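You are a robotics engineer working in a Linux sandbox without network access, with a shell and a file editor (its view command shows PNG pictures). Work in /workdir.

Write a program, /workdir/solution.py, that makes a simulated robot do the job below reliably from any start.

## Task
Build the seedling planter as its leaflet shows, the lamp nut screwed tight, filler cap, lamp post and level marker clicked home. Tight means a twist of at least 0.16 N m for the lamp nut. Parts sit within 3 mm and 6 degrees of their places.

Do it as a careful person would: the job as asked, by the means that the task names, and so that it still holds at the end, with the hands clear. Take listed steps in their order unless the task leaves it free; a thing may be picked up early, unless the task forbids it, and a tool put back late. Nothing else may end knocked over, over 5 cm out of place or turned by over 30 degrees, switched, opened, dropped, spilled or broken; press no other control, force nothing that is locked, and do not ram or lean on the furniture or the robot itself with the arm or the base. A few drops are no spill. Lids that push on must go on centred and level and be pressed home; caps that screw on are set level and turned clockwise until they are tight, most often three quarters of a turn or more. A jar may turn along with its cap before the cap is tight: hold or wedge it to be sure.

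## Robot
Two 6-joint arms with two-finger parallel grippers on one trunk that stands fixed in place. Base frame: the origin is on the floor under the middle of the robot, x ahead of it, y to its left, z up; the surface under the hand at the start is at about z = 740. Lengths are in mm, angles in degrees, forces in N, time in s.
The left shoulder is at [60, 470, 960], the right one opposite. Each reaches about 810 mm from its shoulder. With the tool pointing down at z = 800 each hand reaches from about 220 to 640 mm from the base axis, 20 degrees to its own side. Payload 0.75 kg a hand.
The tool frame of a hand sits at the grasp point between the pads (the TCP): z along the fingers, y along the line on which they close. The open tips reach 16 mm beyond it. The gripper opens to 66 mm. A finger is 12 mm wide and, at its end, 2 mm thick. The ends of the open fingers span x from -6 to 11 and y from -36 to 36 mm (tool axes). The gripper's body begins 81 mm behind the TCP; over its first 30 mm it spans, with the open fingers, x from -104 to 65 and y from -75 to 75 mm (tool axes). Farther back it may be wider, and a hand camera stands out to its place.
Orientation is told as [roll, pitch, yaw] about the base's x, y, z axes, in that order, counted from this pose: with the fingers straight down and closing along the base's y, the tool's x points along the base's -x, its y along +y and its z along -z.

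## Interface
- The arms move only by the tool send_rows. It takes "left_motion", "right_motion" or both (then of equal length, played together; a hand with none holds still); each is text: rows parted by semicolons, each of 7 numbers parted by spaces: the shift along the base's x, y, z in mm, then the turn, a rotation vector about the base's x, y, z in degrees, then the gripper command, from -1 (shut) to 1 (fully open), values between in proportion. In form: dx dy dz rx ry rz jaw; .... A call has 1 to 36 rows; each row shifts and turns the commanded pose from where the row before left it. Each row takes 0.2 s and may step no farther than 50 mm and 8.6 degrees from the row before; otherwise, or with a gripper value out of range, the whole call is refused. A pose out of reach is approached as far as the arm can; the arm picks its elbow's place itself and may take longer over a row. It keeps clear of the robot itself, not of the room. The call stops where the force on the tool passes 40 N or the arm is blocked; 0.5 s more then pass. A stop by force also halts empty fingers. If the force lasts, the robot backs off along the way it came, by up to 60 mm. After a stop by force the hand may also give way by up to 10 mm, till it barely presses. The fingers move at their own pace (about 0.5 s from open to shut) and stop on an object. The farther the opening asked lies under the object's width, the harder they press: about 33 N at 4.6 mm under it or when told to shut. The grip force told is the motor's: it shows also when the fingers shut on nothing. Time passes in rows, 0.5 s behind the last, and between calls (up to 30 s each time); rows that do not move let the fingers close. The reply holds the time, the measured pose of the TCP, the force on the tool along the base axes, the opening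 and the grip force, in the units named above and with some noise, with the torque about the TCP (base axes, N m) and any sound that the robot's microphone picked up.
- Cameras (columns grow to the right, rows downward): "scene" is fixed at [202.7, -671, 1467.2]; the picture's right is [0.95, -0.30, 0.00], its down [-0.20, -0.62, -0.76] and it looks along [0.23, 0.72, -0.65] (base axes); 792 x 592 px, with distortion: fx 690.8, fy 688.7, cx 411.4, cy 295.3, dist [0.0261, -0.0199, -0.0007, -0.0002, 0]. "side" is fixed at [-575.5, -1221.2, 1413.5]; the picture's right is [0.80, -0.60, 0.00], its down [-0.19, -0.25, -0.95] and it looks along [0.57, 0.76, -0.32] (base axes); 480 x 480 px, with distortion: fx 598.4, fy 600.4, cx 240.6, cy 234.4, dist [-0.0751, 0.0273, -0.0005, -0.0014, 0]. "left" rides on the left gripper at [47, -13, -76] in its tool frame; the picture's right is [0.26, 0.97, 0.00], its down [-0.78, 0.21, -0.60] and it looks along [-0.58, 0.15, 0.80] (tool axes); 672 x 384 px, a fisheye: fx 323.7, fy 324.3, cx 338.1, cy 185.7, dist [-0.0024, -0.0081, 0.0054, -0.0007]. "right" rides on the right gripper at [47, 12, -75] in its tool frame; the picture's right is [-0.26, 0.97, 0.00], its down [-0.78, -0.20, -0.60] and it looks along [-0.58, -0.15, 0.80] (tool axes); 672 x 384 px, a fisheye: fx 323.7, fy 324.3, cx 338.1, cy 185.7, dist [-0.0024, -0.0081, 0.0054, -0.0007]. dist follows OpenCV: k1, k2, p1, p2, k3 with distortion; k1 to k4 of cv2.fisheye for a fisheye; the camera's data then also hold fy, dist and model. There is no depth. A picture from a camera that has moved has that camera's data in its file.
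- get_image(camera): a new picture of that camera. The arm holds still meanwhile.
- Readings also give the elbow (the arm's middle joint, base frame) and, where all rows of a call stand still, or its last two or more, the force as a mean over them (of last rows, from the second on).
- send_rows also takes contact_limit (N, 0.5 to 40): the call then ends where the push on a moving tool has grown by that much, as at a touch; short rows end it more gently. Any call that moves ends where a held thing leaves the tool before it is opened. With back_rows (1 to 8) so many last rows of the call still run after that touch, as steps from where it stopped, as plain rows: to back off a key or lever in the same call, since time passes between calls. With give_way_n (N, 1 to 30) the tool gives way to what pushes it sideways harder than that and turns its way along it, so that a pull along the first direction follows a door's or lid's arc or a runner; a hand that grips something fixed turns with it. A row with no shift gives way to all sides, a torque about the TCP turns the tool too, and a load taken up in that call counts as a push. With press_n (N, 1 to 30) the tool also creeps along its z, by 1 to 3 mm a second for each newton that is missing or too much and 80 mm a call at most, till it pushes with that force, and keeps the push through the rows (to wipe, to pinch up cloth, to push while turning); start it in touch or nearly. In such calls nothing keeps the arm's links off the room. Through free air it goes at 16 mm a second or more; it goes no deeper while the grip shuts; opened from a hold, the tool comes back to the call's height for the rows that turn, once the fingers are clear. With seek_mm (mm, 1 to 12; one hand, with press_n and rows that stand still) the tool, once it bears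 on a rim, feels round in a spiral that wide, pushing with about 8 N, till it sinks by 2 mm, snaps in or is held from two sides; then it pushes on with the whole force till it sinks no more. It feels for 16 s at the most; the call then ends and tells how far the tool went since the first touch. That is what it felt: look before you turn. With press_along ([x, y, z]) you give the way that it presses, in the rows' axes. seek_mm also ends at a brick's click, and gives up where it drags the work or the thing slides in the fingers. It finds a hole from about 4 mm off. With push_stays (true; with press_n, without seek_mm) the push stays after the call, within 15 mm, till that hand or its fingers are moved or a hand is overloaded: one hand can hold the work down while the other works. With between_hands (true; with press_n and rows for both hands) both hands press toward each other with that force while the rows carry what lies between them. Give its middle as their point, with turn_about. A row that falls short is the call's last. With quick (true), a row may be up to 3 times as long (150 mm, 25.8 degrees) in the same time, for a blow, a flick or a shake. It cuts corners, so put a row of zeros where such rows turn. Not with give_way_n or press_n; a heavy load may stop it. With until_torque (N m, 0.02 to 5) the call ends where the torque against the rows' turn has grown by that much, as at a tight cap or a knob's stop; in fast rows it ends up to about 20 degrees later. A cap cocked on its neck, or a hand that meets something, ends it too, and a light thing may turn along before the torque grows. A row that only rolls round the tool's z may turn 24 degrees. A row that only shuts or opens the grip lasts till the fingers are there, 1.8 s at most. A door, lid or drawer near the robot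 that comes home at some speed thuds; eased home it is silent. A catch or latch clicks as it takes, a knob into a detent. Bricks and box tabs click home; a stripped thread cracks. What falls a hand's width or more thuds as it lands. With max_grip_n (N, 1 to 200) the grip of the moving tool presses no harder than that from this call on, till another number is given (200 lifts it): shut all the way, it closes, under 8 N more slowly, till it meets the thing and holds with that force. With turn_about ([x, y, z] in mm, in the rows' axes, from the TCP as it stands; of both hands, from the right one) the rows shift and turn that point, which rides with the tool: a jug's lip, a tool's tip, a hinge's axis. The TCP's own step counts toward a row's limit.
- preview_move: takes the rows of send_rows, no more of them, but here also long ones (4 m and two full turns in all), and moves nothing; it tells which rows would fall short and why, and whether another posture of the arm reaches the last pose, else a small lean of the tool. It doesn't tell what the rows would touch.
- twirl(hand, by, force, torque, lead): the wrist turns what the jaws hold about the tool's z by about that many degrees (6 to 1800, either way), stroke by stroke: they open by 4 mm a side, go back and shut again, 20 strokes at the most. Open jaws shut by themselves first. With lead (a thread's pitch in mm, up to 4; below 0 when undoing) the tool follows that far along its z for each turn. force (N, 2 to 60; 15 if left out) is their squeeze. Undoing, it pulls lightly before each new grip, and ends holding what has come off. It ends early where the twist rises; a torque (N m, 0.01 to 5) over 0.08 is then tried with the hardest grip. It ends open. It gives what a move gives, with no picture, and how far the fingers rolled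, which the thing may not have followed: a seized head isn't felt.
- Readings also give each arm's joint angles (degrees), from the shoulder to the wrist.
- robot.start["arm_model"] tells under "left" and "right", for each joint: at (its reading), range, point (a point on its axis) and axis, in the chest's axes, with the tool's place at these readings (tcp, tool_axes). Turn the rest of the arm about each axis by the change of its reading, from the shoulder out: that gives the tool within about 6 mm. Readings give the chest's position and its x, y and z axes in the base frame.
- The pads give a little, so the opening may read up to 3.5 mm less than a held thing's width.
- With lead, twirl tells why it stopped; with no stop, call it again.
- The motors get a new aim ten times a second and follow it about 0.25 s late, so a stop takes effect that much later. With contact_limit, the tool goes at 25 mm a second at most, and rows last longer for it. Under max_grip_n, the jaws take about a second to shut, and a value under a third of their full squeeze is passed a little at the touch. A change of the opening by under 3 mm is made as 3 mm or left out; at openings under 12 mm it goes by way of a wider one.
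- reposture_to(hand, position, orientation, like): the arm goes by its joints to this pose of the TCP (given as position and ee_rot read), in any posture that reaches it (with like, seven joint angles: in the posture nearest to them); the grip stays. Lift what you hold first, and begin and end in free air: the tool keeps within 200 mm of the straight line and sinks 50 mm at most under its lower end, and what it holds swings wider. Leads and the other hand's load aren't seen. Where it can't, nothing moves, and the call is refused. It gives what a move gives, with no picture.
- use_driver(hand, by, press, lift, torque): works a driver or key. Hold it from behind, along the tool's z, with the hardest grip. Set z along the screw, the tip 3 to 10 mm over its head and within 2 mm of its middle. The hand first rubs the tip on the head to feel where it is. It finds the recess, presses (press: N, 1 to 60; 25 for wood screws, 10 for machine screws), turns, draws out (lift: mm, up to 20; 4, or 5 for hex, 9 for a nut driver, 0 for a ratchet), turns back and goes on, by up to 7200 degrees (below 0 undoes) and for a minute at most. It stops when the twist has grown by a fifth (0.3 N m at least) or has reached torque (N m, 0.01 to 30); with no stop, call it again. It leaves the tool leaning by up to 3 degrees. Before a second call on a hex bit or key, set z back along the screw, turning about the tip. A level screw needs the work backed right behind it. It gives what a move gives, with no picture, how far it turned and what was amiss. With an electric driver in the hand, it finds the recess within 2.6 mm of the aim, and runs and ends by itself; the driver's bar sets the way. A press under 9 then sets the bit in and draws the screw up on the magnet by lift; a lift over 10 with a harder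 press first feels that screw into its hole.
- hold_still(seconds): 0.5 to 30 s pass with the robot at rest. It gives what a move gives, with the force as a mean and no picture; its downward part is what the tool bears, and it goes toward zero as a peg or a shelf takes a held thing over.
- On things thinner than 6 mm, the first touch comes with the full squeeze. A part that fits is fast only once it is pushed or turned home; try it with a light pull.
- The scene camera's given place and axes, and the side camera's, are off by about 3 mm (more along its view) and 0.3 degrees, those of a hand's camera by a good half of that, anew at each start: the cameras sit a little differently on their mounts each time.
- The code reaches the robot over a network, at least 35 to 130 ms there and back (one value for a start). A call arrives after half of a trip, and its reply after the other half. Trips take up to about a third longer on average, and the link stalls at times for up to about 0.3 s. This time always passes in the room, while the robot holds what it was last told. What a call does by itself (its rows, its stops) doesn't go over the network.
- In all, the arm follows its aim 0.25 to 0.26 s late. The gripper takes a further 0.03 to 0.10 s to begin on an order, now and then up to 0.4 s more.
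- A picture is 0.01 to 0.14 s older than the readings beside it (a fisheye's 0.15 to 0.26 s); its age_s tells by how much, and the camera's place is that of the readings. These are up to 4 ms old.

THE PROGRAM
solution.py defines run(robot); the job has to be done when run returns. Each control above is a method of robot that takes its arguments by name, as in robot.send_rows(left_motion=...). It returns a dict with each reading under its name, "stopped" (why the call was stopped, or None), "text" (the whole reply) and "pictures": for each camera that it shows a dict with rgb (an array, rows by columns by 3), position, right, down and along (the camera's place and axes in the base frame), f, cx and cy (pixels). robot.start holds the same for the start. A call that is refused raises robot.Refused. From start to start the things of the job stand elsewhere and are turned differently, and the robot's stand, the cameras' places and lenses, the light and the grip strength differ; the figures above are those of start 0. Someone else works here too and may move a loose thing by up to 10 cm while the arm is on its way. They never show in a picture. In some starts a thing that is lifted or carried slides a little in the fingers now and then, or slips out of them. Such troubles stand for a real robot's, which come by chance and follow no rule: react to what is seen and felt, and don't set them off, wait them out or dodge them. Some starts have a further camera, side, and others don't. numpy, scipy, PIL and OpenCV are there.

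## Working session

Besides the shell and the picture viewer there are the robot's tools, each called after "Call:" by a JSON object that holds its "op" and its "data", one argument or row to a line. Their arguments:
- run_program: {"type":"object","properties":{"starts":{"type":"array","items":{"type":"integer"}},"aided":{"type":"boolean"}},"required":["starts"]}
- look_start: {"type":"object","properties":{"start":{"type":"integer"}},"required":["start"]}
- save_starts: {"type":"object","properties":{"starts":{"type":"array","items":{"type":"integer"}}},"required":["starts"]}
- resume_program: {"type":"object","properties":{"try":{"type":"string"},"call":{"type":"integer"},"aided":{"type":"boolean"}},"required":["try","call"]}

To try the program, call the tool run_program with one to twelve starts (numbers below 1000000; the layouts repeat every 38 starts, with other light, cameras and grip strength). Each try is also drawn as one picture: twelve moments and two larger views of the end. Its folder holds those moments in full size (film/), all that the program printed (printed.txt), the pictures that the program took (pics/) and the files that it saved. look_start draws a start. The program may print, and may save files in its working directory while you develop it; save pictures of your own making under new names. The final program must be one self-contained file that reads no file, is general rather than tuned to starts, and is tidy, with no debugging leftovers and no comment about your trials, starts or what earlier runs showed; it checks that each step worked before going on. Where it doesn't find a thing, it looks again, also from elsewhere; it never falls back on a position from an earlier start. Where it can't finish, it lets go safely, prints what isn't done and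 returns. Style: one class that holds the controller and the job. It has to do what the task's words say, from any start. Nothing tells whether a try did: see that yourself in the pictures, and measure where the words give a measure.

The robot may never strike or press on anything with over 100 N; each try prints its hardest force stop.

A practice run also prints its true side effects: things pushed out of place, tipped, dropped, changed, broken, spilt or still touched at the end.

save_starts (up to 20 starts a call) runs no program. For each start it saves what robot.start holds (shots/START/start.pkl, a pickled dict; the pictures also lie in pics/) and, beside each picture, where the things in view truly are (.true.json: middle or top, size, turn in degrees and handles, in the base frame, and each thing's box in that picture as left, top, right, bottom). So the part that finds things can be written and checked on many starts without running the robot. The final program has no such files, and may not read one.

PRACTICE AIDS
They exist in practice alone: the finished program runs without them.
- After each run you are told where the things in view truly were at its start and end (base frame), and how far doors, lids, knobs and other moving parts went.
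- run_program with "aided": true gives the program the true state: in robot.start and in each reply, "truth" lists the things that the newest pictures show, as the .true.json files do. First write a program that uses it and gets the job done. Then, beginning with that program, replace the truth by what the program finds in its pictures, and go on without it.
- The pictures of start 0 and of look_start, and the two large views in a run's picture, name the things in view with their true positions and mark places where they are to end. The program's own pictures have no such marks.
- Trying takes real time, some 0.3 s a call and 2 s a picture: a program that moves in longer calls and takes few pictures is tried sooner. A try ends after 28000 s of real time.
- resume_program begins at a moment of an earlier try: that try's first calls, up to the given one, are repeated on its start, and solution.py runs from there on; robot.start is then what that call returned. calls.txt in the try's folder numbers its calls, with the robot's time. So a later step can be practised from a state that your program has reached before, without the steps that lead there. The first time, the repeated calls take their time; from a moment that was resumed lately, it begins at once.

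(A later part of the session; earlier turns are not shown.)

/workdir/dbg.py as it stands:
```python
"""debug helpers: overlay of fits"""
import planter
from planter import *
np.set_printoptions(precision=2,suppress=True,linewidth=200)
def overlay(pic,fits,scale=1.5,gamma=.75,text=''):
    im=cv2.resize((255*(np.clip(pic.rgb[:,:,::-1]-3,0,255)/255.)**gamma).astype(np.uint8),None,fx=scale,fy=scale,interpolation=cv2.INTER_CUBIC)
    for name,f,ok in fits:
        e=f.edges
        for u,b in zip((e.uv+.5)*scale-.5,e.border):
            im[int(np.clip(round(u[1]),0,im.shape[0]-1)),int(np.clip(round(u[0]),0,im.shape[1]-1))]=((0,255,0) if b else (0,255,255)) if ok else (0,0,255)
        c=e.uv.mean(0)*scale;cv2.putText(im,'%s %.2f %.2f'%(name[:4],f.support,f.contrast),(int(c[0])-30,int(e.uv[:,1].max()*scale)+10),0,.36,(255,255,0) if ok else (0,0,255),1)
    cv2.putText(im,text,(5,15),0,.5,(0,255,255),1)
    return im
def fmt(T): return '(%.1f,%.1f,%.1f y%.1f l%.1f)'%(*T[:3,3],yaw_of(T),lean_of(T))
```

```bash
cd /workdir && wc -l src/*.py planter.py devrun.py && cat solution.py
```

```text
   247 src/1_geo.py
   279 src/2_eye.py
   223 src/3_models.py
   378 src/4_class.py
   162 src/5_plan.py
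   447 src/6_job.py
  1736 planter.py
    95 devrun.py
  3567 total
import sys;sys.path.insert(0,'/workdir')
from devrun import *
def run(robot):
    b=begin(robot)
    guard(b,b.build)
```

```bash
cd /workdir && cat src/1_geo.py src/2_eye.py src/3_models.py
```

```text
"""Builds the seedling planter with two soft arms and their hand cameras.

Models of the parts are fitted to the edges in the hand cameras' pictures. One Kalman filter holds the
parts' poses and the errors of the arms' readings. The arms are driven in joint space, ahead of their
friction. Lengths are in mm; angles are in radians, but yaw and tilt are in degrees.
"""
import itertools
import math
from types import SimpleNamespace as Bag

import cv2
import numpy as np
from scipy.linalg import block_diag
from scipy.spatial.transform import Rotation

TABLE = 740.0
DEGREE = math.pi / 180
UP = np.array([0.0, 0.0, 1.0])
QUADRANTS = np.array([(-1, -1), (-1, 1), (1, -1), (1, 1)])


# ---------------------------------------------------------------- poses

def skew(v):
    return np.array([[0, -v[2], v[1]], [v[2], 0, -v[0]], [-v[1], v[0], 0]])


def turn(v):
    """Rotation matrix of a rotation vector."""
    return cv2.Rodrigues(np.array(v, float))[0]


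def frame(p=(0, 0, 0), R=None):
    T = np.eye(4)
    T[:3, 3] = p
    if R is not None:
        T[:3, :3] = R
    return T


def upright(x, y, z=TABLE, yaw=0.0):
    return frame((x, y, z), turn((0, 0, yaw * DEGREE)))


def nudge(v):
    """The pose of a shift and a rotation vector."""
    return frame(v[:3], turn(v[3:]))


def inverse(T):
    return frame(-T[:3, :3].T @ T[:3, 3], T[:3, :3].T)


def difference(A, B):
    """The nudge that leads from pose A to pose B, in A's axes."""
    T = inverse(A) @ B
    return np.r_[T[:3, 3], Rotation.from_matrix(T[:3, :3]).as_rotvec()]


def adjoint(T):
    """Carries a small nudge from T's frame to its parent's."""
    A = np.zeros((6, 6))
    A[:3, :3] = A[3:, 3:] = T[:3, :3]
    A[:3, 3:] = skew(T[:3, 3]) @ T[:3, :3]
    return A


def apply(T, P):
    return np.asarray(P, float) @ T[:3, :3].T + T[:3, 3]


def norm(v):
    return np.linalg.norm(v, axis=-1)


def unit(v):
    return v / (norm(v)[..., None] + 1e-12)


def yaw_of(T):
    return math.atan2(T[1, 0], T[0, 0]) / DEGREE


def lean_of(T):
    """The angle between a pose's z and its parent's, in degrees."""
    return math.acos(np.clip(T[2, 2], -1, 1)) / DEGREE


def wrap(angle, period=360.0):
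    return (angle + period / 2) % period - period / 2


def pointing(yaw, tilt):
    """The tool's orientation, its fingers swung from straight down toward yaw by tilt."""
    return frame(R=turn((0, 0, yaw * DEGREE)) @ turn((0, (180 - tilt) * DEGREE, 0)))


# ---------------------------------------------------------------- shapes

# Per colour: log brightness, log red/blue and log greenness, each against the table top; then their spreads.
COLOURS = ['table', 'white', 'black', 'brown', 'blue', 'red', 'green', 'clear', 'wood', 'steel']
TINTS = np.array([(-0.1, 0, 0), (0.25, 0.24, -0.015), (-1.15, 0.08, -0.01), (-0.8, 0.6, -0.01), (-0.4, -0.85, 0.07),
                  (-0.4, 1.25, -0.45), (-0.3, -0.03, 0.19), (-0.05, 0.11, 0.012), (-0.2, 0.9, 0.05),
                  (-0.15, 0.08, -0.01)])
SPREADS = np.array([(0.3, 0.032, 0.018), (0.3, 0.05, 0.022), (0.35, 0.09, 0.05), (0.35, 0.15, 0.045), (0.35, 0.3, 0.08),
                    (0.4, 0.35, 0.2), (0.4, 0.08, 0.07), (0.25, 0.035, 0.02), (0.35, 0.2, 0.06), (0.3, 0.04, 0.02)])
TO_TINT = np.array([(1 / 3, 1 / 3, 1 / 3), (1, 0, -1), (-0.5, 1, -0.5)], np.float32)


def lathe(colour, profile, at=(0, 0), core=(0, 0)):
    """A body, or with colour None a hollow: a rising profile of (radius, height, bevel) swept round a rectangle."""
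    profile = np.array([(*row, 0)[:3] for row in profile], float)
    at, core = np.array(at, float), np.array(core, float)
    half = core + profile[:, 0].max()
    return Bag(colour=colour, profile=profile, at=at, core=core,
               lo=np.r_[at - half, profile[0, 1]], hi=np.r_[at + half, profile[-1, 1]])


def rod(colour, radius, z, at=(0, 0), bevel=0.0):
    return lathe(colour, [(radius, z[0]), (radius, z[1], bevel)], at)


def block(colour, half, z, at=(0, 0), bevel=0.0):
    corner = max(bevel, 0.2)
    return lathe(colour, [(corner, z[0], bevel), (corner, z[1], bevel)], at, np.subtract(half, corner))


def filled(parts, P):
    """For each point the number (from 1) of the part that it lies in, else 0."""
    out = np.zeros(P.shape[:-1], int)
    x, y, z = P[..., 0], P[..., 1], P[..., 2]
    for i, part in enumerate(parts):
        lo, hi = part.lo, part.hi
        hit = (z > lo[2]) & (z < hi[2]) & (x > lo[0]) & (x < hi[0]) & (y > lo[1]) & (y < hi[1])
        off = np.maximum(abs(np.c_[x[hit], y[hit]] - part.at) - part.core, 0)
        hit[hit] = np.hypot(*off.T) < np.interp(z[hit], part.profile[:, 1], part.profile[:, 0])
        out[hit] = i + 1 if part.colour else 0
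    return out


def distance(parts, P):
    """About how far each point lies outside the parts; hollows are open upward."""
    out = np.full(len(P), np.inf)
    for part in parts:
        off = abs(P[:, :2] - part.at) - part.core
        side = np.hypot(*np.maximum(off, 0).T) + np.minimum(off.max(1), 0) - part.profile[:, 0].max()
        below = part.lo[2] - P[:, 2]
        if part.colour:
            end = np.maximum(below, P[:, 2] - part.hi[2])
            out = np.minimum(out, np.hypot(np.maximum(side, 0), np.maximum(end, 0)) + np.clip(side, end, None).clip(None, 0))
        else:
            out = np.maximum(out, -np.maximum(side, below))
    return out


def ring(part, radius):
    """Points round a part at that radius from its core, and their outward directions."""
    t = np.linspace(0, 2 * np.pi, int(np.clip(radius * 4.5, 20, 44)) * (radius > 2.5), endpoint=False) + 0.05
    out = [np.c_[np.cos(t), np.sin(t)]]
    points = [np.sign(out[0]) * part.core]
    for a, b in ((0, 1), (1, 0)):
        n = int(min(part.core[b] / 1.2, 12 + part.core[b] / 5))
        along = np.outer((np.arange(n) * 2 + 1 - n) / max(n, 1), np.eye(2)[b] * part.core)
        for side in (-1, 1):
            out.append(np.tile(np.eye(2)[a] * side, (n, 1)))
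            points.append(out[-1] * part.core + along)
    out = np.vstack(out)
    return part.at + np.vstack(points) + radius * out, out


def shape(*parts):
    """A thing's model: its parts, those of their edges that lie on its surface, and their flanks."""
    edges, flanks = [], []
    for i, part in enumerate(parts):
        rz = part.profile[:, :2]
        steps = np.diff(np.vstack([[-1, rz[0, 1]], rz, [-1, rz[-1, 1]]]), axis=0)
        faces = unit(np.c_[steps[:, 1], -steps[:, 0]])
        for k, (radius, z, bevel) in enumerate(part.profile):
            P, out = ring(part, radius)
            one = np.ones((len(P), 1))
            if faces[k] @ faces[k + 1] < 0.9:
                edges.append(np.c_[P, z * one, out * faces[k, 0], one * faces[k, 1],
                                   out * faces[k + 1, 0], one * faces[k + 1, 1], bevel * one])
            if k and part.colour and steps[k, 1] > 4:
                free = rz[k - 1, 1] + part.profile[k - 1, 2], z - bevel
                n = int(min((free[1] - free[0]) / 2.2, 30)) + 1
                for height in np.linspace(*free, 2 * n + 1)[1::2]:
                    for corner in np.unique(QUADRANTS * np.sign(part.core), axis=0):
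                        flanks.append([*(part.at + corner * part.core), np.interp(height, rz[:, 1], rz[:, 0]), height,
                                       *faces[k], *corner, i])
    E = np.vstack(edges)
    around = QUADRANTS[:, :1] * E[:, None, 3:6] + QUADRANTS[:, 1:] * E[:, None, 6:9]
    inside = filled(parts, E[:, None, :3] + 0.3 * around)
    colours = np.array([0] + [COLOURS.index(p.colour or 'table') for p in parts])
    count = (inside > 0).sum(1)
    seam = (count == 3) & np.array([len(set(c)) > 2 for c in colours[inside]])
    keep = (count == 1) | seam
    E, inside, seam = E[keep], inside[keep], seam[keep]
    signs = np.where(seam[:, None], QUADRANTS[inside.argmin(1)], -QUADRANTS[inside.argmax(1)])
    lo, hi = np.min([p.lo for p in parts], 0), np.max([p.hi for p in parts], 0)
    return Bag(parts=parts, colours=colours, lo=lo, hi=hi, middle=(lo + hi) / 2, size=norm(hi - lo) / 2,
               P=E[:, :3], n1=E[:, 3:6] * signs[:, :1], n2=E[:, 6:9] * signs[:, 1:], bevel=E[:, 9] * ~seam, seam=seam,
               part=inside.max(1), flanks=np.tile(flanks, (2, 1)))


def obstacle(model, pose):
    return model, inverse(pose), apply(pose, model.middle)


def contour(model, eye):
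    """The model's edges as seen from eye (in its own frame), hidden ones included."""
    view = unit(eye - model.P)
    a, b = (model.n1 * view).sum(1), (model.n2 * view).sum(1)
    outline = (a * b < 0) & ~model.seam
    across = unit(np.cross(np.cross(model.n1, model.n2), view))
    middle = unit(model.n1 + model.n2)
    across *= np.where((across * middle).sum(1) < 0, -1, 1)[:, None]
    bulge = np.where(outline[:, None], across, middle)
    P = model.P + model.bevel[:, None] * (bulge - model.n1 - model.n2)
    x, y, r, z, nr, nz, cx, cy, part = model.flanks.T
    cos = (r + nz / nr * (z - eye[2])) / (np.hypot(eye[0] - x, eye[1] - y) + 1e-6)
    t = np.arctan2(eye[1] - y, eye[0] - x) + np.arccos(np.clip(cos, -1, 1)) * np.repeat([-1, 1], len(x) // 2)
    c, s = np.cos(t), np.sin(t)
    normal = np.c_[nr * c, nr * s, nz]
    crease = (np.minimum(a, b) > 0.06) & (model.bevel < 1.6)
    return Bag(P=np.vstack([P, np.c_[x + r * c, y + r * s, z]]), across=np.vstack([across, normal]),
               lift=np.vstack([0.6 * bulge + 0.5 * model.bevel[:, None] * middle, 0.6 * normal]),
               outline=np.r_[outline, np.ones(len(x), bool)], part=np.r_[model.part, part.astype(int) + 1],
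               seen=np.r_[outline | crease, (abs(cos) < 0.97) & (c * cx >= 0) & (s * cy >= 0)])


def pierced(model, A, B):
    """For the lines from the points A to B: the first part of the model that each meets (from 1), else 0."""
    d = B - A + 1e-9
    t0, t1 = (model.lo - A) / d, (model.hi - A) / d
    near = np.clip(np.minimum(t0, t1).max(1), 0, 1)
    far = np.clip(np.maximum(t0, t1).min(1), 0, 1)
    hit = np.flatnonzero(far > near)
    out = np.zeros(len(A), int)
    if len(hit):
        n = int(np.clip(model.size, 20, 56))
        t = near[hit, None] + (far - near)[hit, None] * ((np.arange(n) + 0.5) / n) ** 1.3
        inside = filled(model.parts, A[hit, None] + t[..., None] * d[hit, None])
        out[hit] = inside[np.arange(len(hit)), (inside > 0).argmax(1)]
    return out


# ---------------------------------------------------------------- pictures

MOUNT = frame((47.23, -12.4, -75.65), Rotation.from_matrix(
    [[0.256, -0.7758, -0.5767], [0.9667, 0.2054, 0.1527], [0, -0.5966, 0.8025]]).as_matrix())
MOUNTS = {'left': MOUNT, 'right': np.diag([1, -1, 1, 1.0]) @ MOUNT @ np.diag([-1, 1, 1, 1.0])}
# A finger in the tool's frame, y counted outward from its pad: two convex hulls, and three sharp edges.
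FINGER_HULLS = [np.array([(-1.2, 0, 16), (9, 0, 16.3), (-1.2, 2.4, 16), (8.5, 2.4, 16), (-28, 7.5, -60), (22, 6, -47),
                          (21.5, 26, -45), (-28, 26, -60), (22, 6, -66), (22, 26, -66)]),
                np.array([(x, y, z) for y in (4.5, 25.5)
                          for x, z in ((22, -43), (29, -46), (32, -51), (31, -57), (24, -61), (22, -72), (0, -66))])]
FINGER_EDGES = [((-2.39, 0.32, 12.6), (-20.83, 5.38, -39), 30), ((9.28, 3.83, 12.5), (16.47, 18.31, -22.5), 24),
                ((7.8, 0.13, 16.23), (1.2, 0, 15.97), 8)]


def project(pic, P):
    """Pixels of points given in the fisheye camera's frame."""
    k = pic.dist
    r = np.hypot(P[..., 0], P[..., 1]) + 1e-9
    t = np.minimum(np.arctan2(r, P[..., 2]), 1.6)
    t2 = t * t
    bent = t * (1 + t2 * (k[0] + t2 * (k[1] + t2 * (k[2] + t2 * k[3]))))
    return P[..., :2] * (bent / r)[..., None] * pic.focal + pic.centre


def rays(pic, uv):
    """Unit rays of pixels, in the camera's frame."""
    m = (uv - pic.centre) / pic.focal
    for _ in range(3):
        t = norm(m)[:, None] + 1e-9
        P = np.c_[m * np.sin(t) / t, np.cos(t)]
        m = m + (uv - project(pic, P)) / pic.focal
    return P


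def pixels(pic, uv):
    """Rows and columns of the nearest pixels."""
    height, width = pic.free.shape
    return (uv[..., 1] + 0.5).astype(int).clip(0, height - 1), (uv[..., 0] + 0.5).astype(int).clip(0, width - 1)


def picture(data, mount, gap):
    """A hand camera's reply, with the pixels that neither the fingers nor the lens's rim hide."""
    rgb = np.asarray(data['rgb']) + np.float32(3)
    pic = Bag(rgb=rgb, focal=np.array([data['f'], data['fy']]), centre=np.array([data['cx'], data['cy']]),
              dist=np.array(data['dist']))
    rows, columns = np.indices(rgb.shape[:2])
    mask = (np.hypot(columns - pic.centre[0], rows - pic.centre[1]) > 345).astype(np.uint8)
    mask[[0, -1]] = mask[:, [0, -1]] = 1
    t = np.linspace(0, 1, 7)[:, None, None, None]
    for side in (1, -1):
        for hull in FINGER_HULLS:
            P = apply(inverse(mount), (hull + [0, gap / 2, 0]) * [1, side, 1])
            lines = project(pic, P[:, None] + t * (P - P[:, None])).round().astype(np.int32)
            for a, b, c in itertools.combinations(range(len(P)), 3):
                cv2.fillPoly(mask, [np.vstack([lines[:, a, b], lines[:, b, c], lines[:, c, a]])], 1)
    pic.free = cv2.dilate(mask, np.ones((7, 7), np.uint8)) == 0
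    return pic


def table_colour(pic, about, reach):
    """Log brightness, redness and greenness of the lit table top, sought within reach of about; None if little is seen."""
    tint = np.log(cv2.GaussianBlur(pic.rgb, (0, 0), 1.5)[pic.free][::3]) @ TO_TINT.T
    tint = tint[(abs(tint[:, 1] - about[1]) < reach) & (abs(tint[:, 2] - about[2]) < 0.06) & (tint[:, 0] > 3.9)]
    if len(tint) < 2500:
        return None
    counts, bins = np.histogram(tint[:, 1], 45, (-0.55, -0.1))
    tint = tint[abs(tint[:, 1] - bins[np.convolve(counts, np.ones(5), 'same').argmax()] - 0.005) < 0.04]
    return np.median(tint[tint[:, 0] >= np.median(tint[:, 0])], 0) if len(tint) else None


def develop(pic, table):
    """Adds the picture's colours, balanced on the table top, and each pixel's chance of being each colour."""
    rgb = pic.rgb / np.float32(np.exp(np.linalg.solve(TO_TINT, table)))
    pic.linear = cv2.GaussianBlur(rgb, (0, 0), 0.7) @ TO_TINT.T
    tint = cv2.split(np.log(cv2.GaussianBlur(rgb, (0, 0), 1.1)) @ TO_TINT.T)
    odds = np.zeros((len(COLOURS), *pic.free.shape), np.float32)
    for i in range(len(COLOURS) - 1):
        miss = sum(((layer - float(m)) / float(s)) ** 2 for layer, m, s in zip(tint, TINTS[i], SPREADS[i]))
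        odds[i] = 1 / float(SPREADS[i].prod()) / np.square(np.square(1 + miss / 10) * (1 + miss / 10))
    pic.chance = odds / (odds.sum(0) + 0.5)


def visible_edges(pic, model, pose, others=()):
    """The seen edges of a model at pose (camera's frame) and the colours on both sides; others are (model, pose)."""
    eye = inverse(pose)[:3, 3]
    c = contour(model, eye)
    uv = project(pic, apply(pose, c.P))
    start = c.P + c.lift
    bare = np.flatnonzero(c.seen)
    bare = bare[pierced(model, start[bare], eye) == 0]
    i = bare[pic.free[pixels(pic, uv[bare])]]
< truncated lines 339-488 >
...)] - WORK_AREA[0]) // cell).astype(int).T)] = 1
    count, labels = cv2.connectedComponents(cv2.dilate(grid, np.ones((2 * swell + 1,) * 2, np.uint8)))
    return [(np.argwhere(labels == k) + 0.5) * cell + WORK_AREA[0] for k in range(1, count)
            if 0.15 < grid[labels == k].sum() / 100]


def guesses(pic, camera, model, rests, unknown):
    """Poses on the table, the likeliest first, at which the model's outline would bound its colours among unknown."""
    body = model.parts[0]
    seed, size = (body.lo + body.hi) / 2, norm(body.hi - body.lo) / 2
    cell = np.clip(size / 10, 2, 9)
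    own = pic.chance[np.unique(model.colours)[1:]].sum(0)
    found = []
    for spots in patches(pic, camera, pic.chance[model.colours[1]] * unknown, apply(rests[0], seed)[2], cell, 2):
        spots = spots[::len(spots) // 900 + 1]
        for rest in rests:
            shifts = np.c_[spots - apply(rest, seed)[:2], np.zeros(len(spots))]
            eye = apply(inverse(rest), camera[:3, 3] - np.median(shifts, 0))
            c = contour(model, eye)
            i = np.flatnonzero(c.outline & c.seen & (model.colours[c.part] != COLOURS.index('steel')))
            i = i[::len(i) // 90 + 1]
            start, sight = c.P[i] + c.lift[i], 300 * unit(c.P[i] - eye)
            i = i[pierced(model, start, start - sight) + pierced(model, start, start + sight) == 0]
            inside, outside = (pixels(pic, project(pic, apply(inverse(camera), shifts[:, None] + apply(rest, P))))
                               for P in (c.P[i] - cell * c.across[i], c.P[i] + cell * c.across[i]))
            step = np.where(pic.free[inside] & pic.free[outside], own[inside] * unknown[inside] - own[outside], 0.15)
            score = step.sum(1) / max(len(i), 1)
            found += [(score[k], frame(shifts[k]) @ rest) for k in np.argsort(-score)[:40] if score[k] > 0.3]
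    poses = []
    for _, pose in sorted(found, key=lambda entry: -entry[0]):
        if all(norm(apply(pose, seed) - apply(p, seed)) > size or np.trace(p[:3, :3].T @ pose[:3, :3]) < 0.9 for p in poses):
            poses.append(pose)
    return poses[:6]


def within(P, area):
    return ((P[..., :2] > area[0]) & (P[..., :2] < area[1])).all(-1)


# ---------------------------------------------------------------- the kit

WORK_AREA = np.array([(235, -490), (860, 650)])
HOLES = [(x, -22) for x in (-105, -35, 35, 105)]
STEM, NECK, FENCE, SOCKET = (105, 30), (-105, 30), (-45, 28.2), (0, 78.2)


def on_side(foot, top):
    """The pose of a thing that lies on two points (radius, height) of its profile."""
    slope = math.atan2(top[0] - foot[0], top[1] - foot[1])
    return frame((-top[1] / 2, 0, foot[0] * math.cos(slope) - foot[1] * math.sin(slope)), turn((0, math.pi / 2 - slope, 0)))


def kind(parts, grips, fold=24, count=1, drop=0, sure=1.0, fallen=(), stands=True):
    """A kind of part: it looks the same fold times in a turn, and a fit that scores sure is taken to be it.

    Its grips, the best first, are (pinch point, the tool's possible yaws, width). It is let go drop above its seat.
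    """
    return Bag(model=shape(*parts), grips=grips, fold=fold, count=count, drop=drop, sure=sure, fallen=fallen,
               parked=STANDING if stands else fallen[0])


ANY, ALONG, ACROSS = range(0, 360, 15), (0, 180), (90, 270)
STANDING = np.eye(4)
POST = [block('steel', (7.95, 7.95), (10, 174.7)), block('black', (11.7, 11.7), (149.7, 155)), rod('steel', 2.7, (174, 188))]
HOLDER = [block('wood', (21.7, 21.7), (0, 30))]
KINDS = {
    'trough': kind([lathe('green', [(10.1, 0, 4.5), (10.7, 62, 2.4)], core=(134.1, 49.1)),
                    block('green', (17.7, 19.5), (0, 62), (0, 76.5)),
                    lathe(None, [(5.7, 6), (5.7, 62, 2.4)], core=(134.1, 49.1)), block(None, (8.3, 8.3), (20, 62), SOCKET),
                    block('black', (19.15, 15.1), (6, 12.5), FENCE), block(None, (17.95, 13.9), (6, 12.5), FENCE),
                    rod('black', 17.6, (6, 16), STEM), rod(None, 16.5, (6, 16), STEM)],
                   [((142.3, -10, 48), ACROSS, 6), ((-112, -57.3, 48), ALONG, 6), ((0, -57.3, 48), ALONG, 6)], fold=1, sure=1.1),
    'deck': kind([block('white', (145, 59.2), (7, 10.5)), block('white', (26, 6), (8, 33.5), (0, 19.8), 1.5),
                  rod('white', 13.3, (9, 22.7), NECK), rod(None, 10.2, (7, 22.7), NECK), rod(None, 5.2, (7, 10.5), STEM),
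                  *[rod(None, 17.4, (7, 10.5), at) for at in HOLES]], [((0, 19.8, 20), ALONG, 12)], fold=1, sure=1.1),
    'head': kind([block('white', (11, 40), (0, 18.3), (0, -50)), block('white', (13.9, 13.9), (0, 22.3)),
                  block(None, (8.3, 8.3), (0, 22.3)), block('white', (124.8, 23), (0, 18.3), (0, -100), 3.8)],
                 [((0, 0, 11), [270], 28), ((0, 0, 11), [90], 28)], fold=1, sure=1.1),
    'post': kind(HOLDER + POST, [((0, 0, 164), ALONG + ACROSS, 16)], fold=4, sure=0.9,
                 fallen=[on_side((7.95, 10), (11.7, 149.7))], stands=False),
    'pump': kind([block('black', (17, 13), (0, 24.6), bevel=1.5), rod('blue', 6.9, (24.6, 50), bevel=1)],
                 [((0, 0, 18), ACROSS, 34), ((0, 0, 18), ALONG, 26), ((0, 0, 37), ANY, 14)], fold=2,
                 fallen=[on_side((17, 0), (17, 25)), on_side((13, 0), (13, 25)) @ upright(0, 0, 0, 90)]),
    'pot': kind([lathe('black', [(14, 0), (17.2, 32)]), rod('black', 20.1, (32, 41), bevel=0.3),
                 lathe(None, [(12, 3), (14.7, 41)])], [((0, 0, 37), ANY, 40)], count=4, drop=4,
                fallen=[on_side((14, 0), (20.1, 32))]),
    'plug': kind([lathe('brown', [(11.5, 0), (14.6, 50)])], [((0, 0, 43), ANY, 29)], count=4, drop=5,
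                 fallen=[on_side((11.5, 0), (14.6, 50))]),
    'dome': kind([lathe('clear', [(23, 0), (21.6, 41, 8.5)])], [((0, 0, 24), ANY, 45)], count=4, sure=0.6,
                 fallen=[on_side((23, 0), (21.9, 33))]),
    'float': kind([rod('white', 15, (0, 18.5), bevel=1), lathe('white', [(4.05, 18.5), (4.05, 83), (2.7, 85)])],
                  [((0, 0, 34), ANY, 8), ((0, 0, 60), ANY, 8)],
                  fallen=[on_side((15, 0), (15, 18)), on_side((15, 18), (4, 83))]),
    'cap': kind([rod('blue', 16.4, (0, 15.7), bevel=1)], [((0, 0, 9.5), ANY, 33)]),
    'nut': kind([lathe('black', [(14.7, 0, 2), (14.7, 16.5, 0.5)])], [((0, 0, 9.5), ANY, 29)], sure=0.85),
    'marker': kind([lathe('red', [(8, 0), (8, 11), (5, 15)])], [((0, 0, 8), ANY, 16)], fallen=[on_side((8, 0), (8, 11))]),
}
BARE_POST, EMPTY_HOLDER, ELBOW_ROOM = shape(*POST), shape(*HOLDER), shape(rod('black', 90, (0, 50)))
LEAFLET = kind([block('white', (150, 212), (-4, 1), (150, 0))], [], fold=1, sure=0.8)
LEAFLET_SLOPE = frame(R=turn((0, -60 * DEGREE, 0)))
# Kept clear of: the robot's stand, the wall, and the part of the table to the right of the kit.
SURROUNDINGS = [obstacle(shape(block('black', half, (0, height))), upright(*at)) for at, half, height in (
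    ((23, 0), (160, 700), 95), ((550, 760), (500, 100), 600), ((600, -680), (400, 200), 45))]
WORKPLACES = [upright(x, y, yaw=180) for x, y in ((392, 20), (392, 8), (384, 32), (376, 44), (370, 56))]
PINCH = np.array([4, 0, 11.0])
TILTS = (0, 10, -10, 20, -20, 30, -30, 38, -38, 45, -45, 52, -52)


def fitting(parent, seat, entry, reach=0, lean=0, slack=2, force=0, shake=0, play=5, tilts=TILTS, pinch=PINCH):
    """How a part goes in: its seat on its parent, how high above it they first meet, and the push that clicks it home.

    It enters leaning by so many degrees, with slack between its leading side and the wall there. That side is reach
    from its axis, below 0 where it goes over a peg. It is shaken down with that force, and may then still lean by play.
    The tool holds it at its point pinch, by one of the tilts.
    """
    return Bag(parent=parent, seat=frame(seat), entry=entry, reach=reach, lean=lean * DEGREE, slack=slack * bool(lean),
               force=force, shake=shake, play=play * DEGREE, tilts=tilts, pinch=pinch)


# The leaflet's steps, in its order.
FITTINGS = {
    'pump': [fitting('trough', (*FENCE, 6), 6.5, 21, 7)],
    'float': [fitting('trough', (*STEM, 6), 10, 15, 7)],
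    'deck': [fitting('trough', (0, 0, 56), 28, shake=2, play=1.4)],
    'marker': [fitting('deck', (*STEM, 26.5), 8.5, force=22)],
    'cap': [fitting('deck', (*NECK, 11), 11.7, -16, 7, force=22)],
    'pot': [fitting('deck', (*at, -21.5), 32) for at in HOLES[::-1]],
    'plug': [fitting('deck', (*at, -19.5), 39) for at in HOLES[::-1]],
    'dome': [fitting('deck', (*at, 10.5), 9, -23, 6) for at in HOLES[::-1]],
    'post': [fitting('trough', (*SOCKET, 26.5), 25.5, 11, 8, 4, force=22, tilts=(0, -38, -45, -52))],
    'head': [fitting('post', (0, 0, 155), 20, -11, 8, 3)],
    'nut': [fitting('post', (0, 0, 182.6), 5.4, tilts=(0,), pinch=np.array([1, 0, 11.0]))],
}
SETTING_DOWN = fitting(None, (0, 0, 0), 24, tilts=TILTS + (48, -48, 58, -58))
STROKE, TIGHT = 148 * DEGREE, 0.3
EASY = 6


def towed(start, point, marks):
    """The poses that the trough slides through as a point of it is drawn from mark to mark."""
    route = [start]
    for mark in marks:
        at = apply(route[-1], point)[:2]
        arm, step = at - route[-1][:2, 3], mark - at
        T = upright(0, 0, yaw=yaw_of(route[-1]) + (arm[0] * step[1] - arm[1] * step[0]) / (125 ** 2 + arm @ arm) / DEGREE)
        route.append(frame(np.r_[mark - apply(T, point)[:2], 0]) @ T)
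    return route


# ---------------------------------------------------------------- an arm

UPPER_ARM, FOREARM, WRIST = np.array([59.6, 0, 300]), 300.0, 199.8
FLANGE = np.array([[0, 0, 1], [0, 1, 0], [-1, 0, 0.0]])
LIMITS = np.array([(-160, -98, -64, -168, 10, -170), (160, 68.5, 82, 168, 120, 170)]) * DEGREE
COMPLIANCE = np.array([0.27, 0.43, 0.3, 2.0, 0.9, 1.0]) * DEGREE / 1000
FRICTION = np.array([0.13, 1.1, 0.5, 0.2, 0.22, 0.18]) * DEGREE
LOCAL_LAG = np.array([0.04, 0.12, 0.12, 0.08, 0.1, 0.06]) * DEGREE


def forward(shoulder, q):
    """The tool's pose at the joint angles q, and a point on each joint's axis with its direction."""
    upper = turn((0, 0, q[0])) @ turn((0, q[1], 0))
    fore = upper @ turn((0, q[2], 0)) @ turn((q[3], 0, 0))
    hand = fore @ turn((0, q[4], 0)) @ turn((q[5], 0, 0))
    elbow = shoulder + upper @ UPPER_ARM
    wrist = elbow + FOREARM * fore[:, 0]
    return (frame(wrist + WRIST * hand[:, 0], hand @ FLANGE), np.array([shoulder, shoulder, elbow, wrist, wrist, wrist]),
            np.array([UP, upper[:, 1], upper[:, 1], fore[:, 0], fore[:, 1], hand[:, 0]]))


def backward(shoulder, tool):
    """The joint angles of a tool's pose, elbow up; a stretched arm if it is out of reach."""
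    x, y, z = tool[:3, 3] - WRIST * tool[:3, 2] - shoulder
    span, upper = math.hypot(x, y, z), math.hypot(*UPPER_ARM)
    bend = math.acos(max(-1, min(1, (span ** 2 - upper ** 2 - FOREARM ** 2) / (2 * upper * FOREARM))))
    rise = math.atan2(z, math.hypot(x, y)) + math.atan2(FOREARM * math.sin(bend), upper + FOREARM * math.cos(bend))
    crank, swing = math.atan2(UPPER_ARM[2], UPPER_ARM[0]), math.atan2(y, x)
    M = turn((0, rise - bend, 0)) @ turn((0, 0, -swing)) @ tool[:3, :3] @ FLANGE.T
    return np.array([swing, crank - rise, bend - crank, math.atan2(M[1, 0], -M[2, 0]),
                     math.acos(max(-1, min(1, M[0, 0]))), math.atan2(M[0, 1], M[0, 2])])


def torques(points, axes, at, force):
    """The joints' torques (N mm) from a force at a point of the tool."""
    return (axes * np.cross(at - points, force)).sum(1)


def weight_on_joints(shoulder, q):
    """About what the arm's own weight puts on each joint, in N m."""
    tool, points, axes = forward(shoulder, q)
    masses = [(tool[:3, 3] - 110 * tool[:3, 2], 6), (points[3], 3), (points[2], 2)]
    return sum(torques(points, axes, at, -0.008 * UP) * (np.arange(6) < joints) for at, joints in masses)


def lattice(x, y, z, radius):
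    """Balls of a radius at all combinations of these coordinates."""
    return np.array([(*p, radius) for p in itertools.product(x, y, z)], float)


def hand_balls(opening):
    """Balls (x, y, z, radius) in the tool's frame that stand for the hand with its cameras."""
    finger = [lattice(np.linspace(*x, 3), y, [z], radius) for x, y, z, radius in (
        ((-1, 9), (0, 2.4), 16, 0), ((-4, 10.5), (0.8, 5.7), 8, 0.5), ((-7, 12), (1.6, 9), 0, 1),
        ((-11, 15), (2.6, 13), -10, 1), ((-15, 18), (3.5, 17), -20, 1.5), ((-21, 22), (6, 15, 23.5), -35, 2),
        ((-26, 30), (8, 17, 25), -50, 3), ((-20, 20), (30, 40), -59, 4))]
    finger = np.vstack(finger) + [0, opening / 2, 0, 0]
    return np.vstack([finger, finger * [1, -1, 1, 1], lattice((-18, 0, 18), np.linspace(-71, 71, 11), [-89], 8),
                      lattice((28, 45, 62), (-18, 0, 18), (-75, -90), 10),
                      lattice((-35, -55, -75, -96), (-15, 15), (-108, -134), 12),
                      lattice([0], [0], (-125, -150, -175, -200), 42)])


def grasp(point, yaw, tilt, pinch=PINCH):
    """The tool's pose in a thing's frame when it pinches that point."""
    return frame(point) @ pointing(yaw, tilt) @ frame(-pinch)


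def points_of(model, pose, radius=0):
    """Some points of a model's edges at a pose, as balls."""
    P = apply(pose, model.P[::len(model.P) // 150 + 1])
    return np.c_[P, np.full(len(P), radius)]


def lifted(T, rise):
    return frame((0, 0, rise)) @ T


def backed(tool, way):
    return tool @ frame((0, 0, -way))


def awkwardness(tool):
    """A cost for a tilted tool, and for a camera that looks at the fingertips from low down."""
    sight = tool[:3, :3] @ unit(PINCH - MOUNT[:3, 3] * [1, 0, 1])
    return ((180 - lean_of(tool)) / 35) ** 2 + (max(math.acos(-sight[2]) / DEGREE - 42, 0) / 20) ** 2


def straight(start, goal):
    way = difference(start, goal)
    return [start @ nudge(way * share) for share in np.linspace(0, 1, int(norm(way[:3]) / 12) + 2)]


def paced(shoulder, path, fastest=42):
    """The rows along a path of joint angles: slow at both ends, and within a row's limits between."""
    tools = [forward(shoulder, q)[0] for q in path]
    steps = np.array([difference(a, b) for a, b in zip(tools, tools[1:])])
    way = np.r_[0, np.cumsum(np.maximum(norm(steps[:, :3]), 310 * norm(steps[:, 3:])) + 1e-6)]
    marks = [0]
    while marks[-1] < way[-1]:
        marks.append(marks[-1] + min(fastest, 10 + 0.8 * marks[-1], 2.5 + 0.5 * (way[-1] - marks[-1])))
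    return np.array([np.interp(marks[1:], way, joint) for joint in path.T]).T


HOVER, PICK_SPARE, PLACE_SPARE = 50, 18, 9
# What the arm's error model leaves over, and the least error of a fit.
LOCAL_ERROR = np.array([0.6, 0.6, 0.6, 0.12 * DEGREE, 0.12 * DEGREE, 0.12 * DEGREE])
FIT_ERROR = np.array([0.15, 0.15, 0.2, 0.15 * DEGREE, 0.15 * DEGREE, 0.1 * DEGREE])
SURVEY = [[(450, 90), (570, 70), (540, 280), (690, 430), (430, 450)], [(450, -40), (570, -30), (540, -210), (690, -320), (420, -330)]]
SEARCH_SPOTS = np.array([(x, y) for y in (60, 260, 480, -140, -340) for x in (340, 520, 700)])
PARKING_SPOTS = np.array([(x, y) for x in range(262, 600, 20) for y in range(-420, 560, 20)])
```

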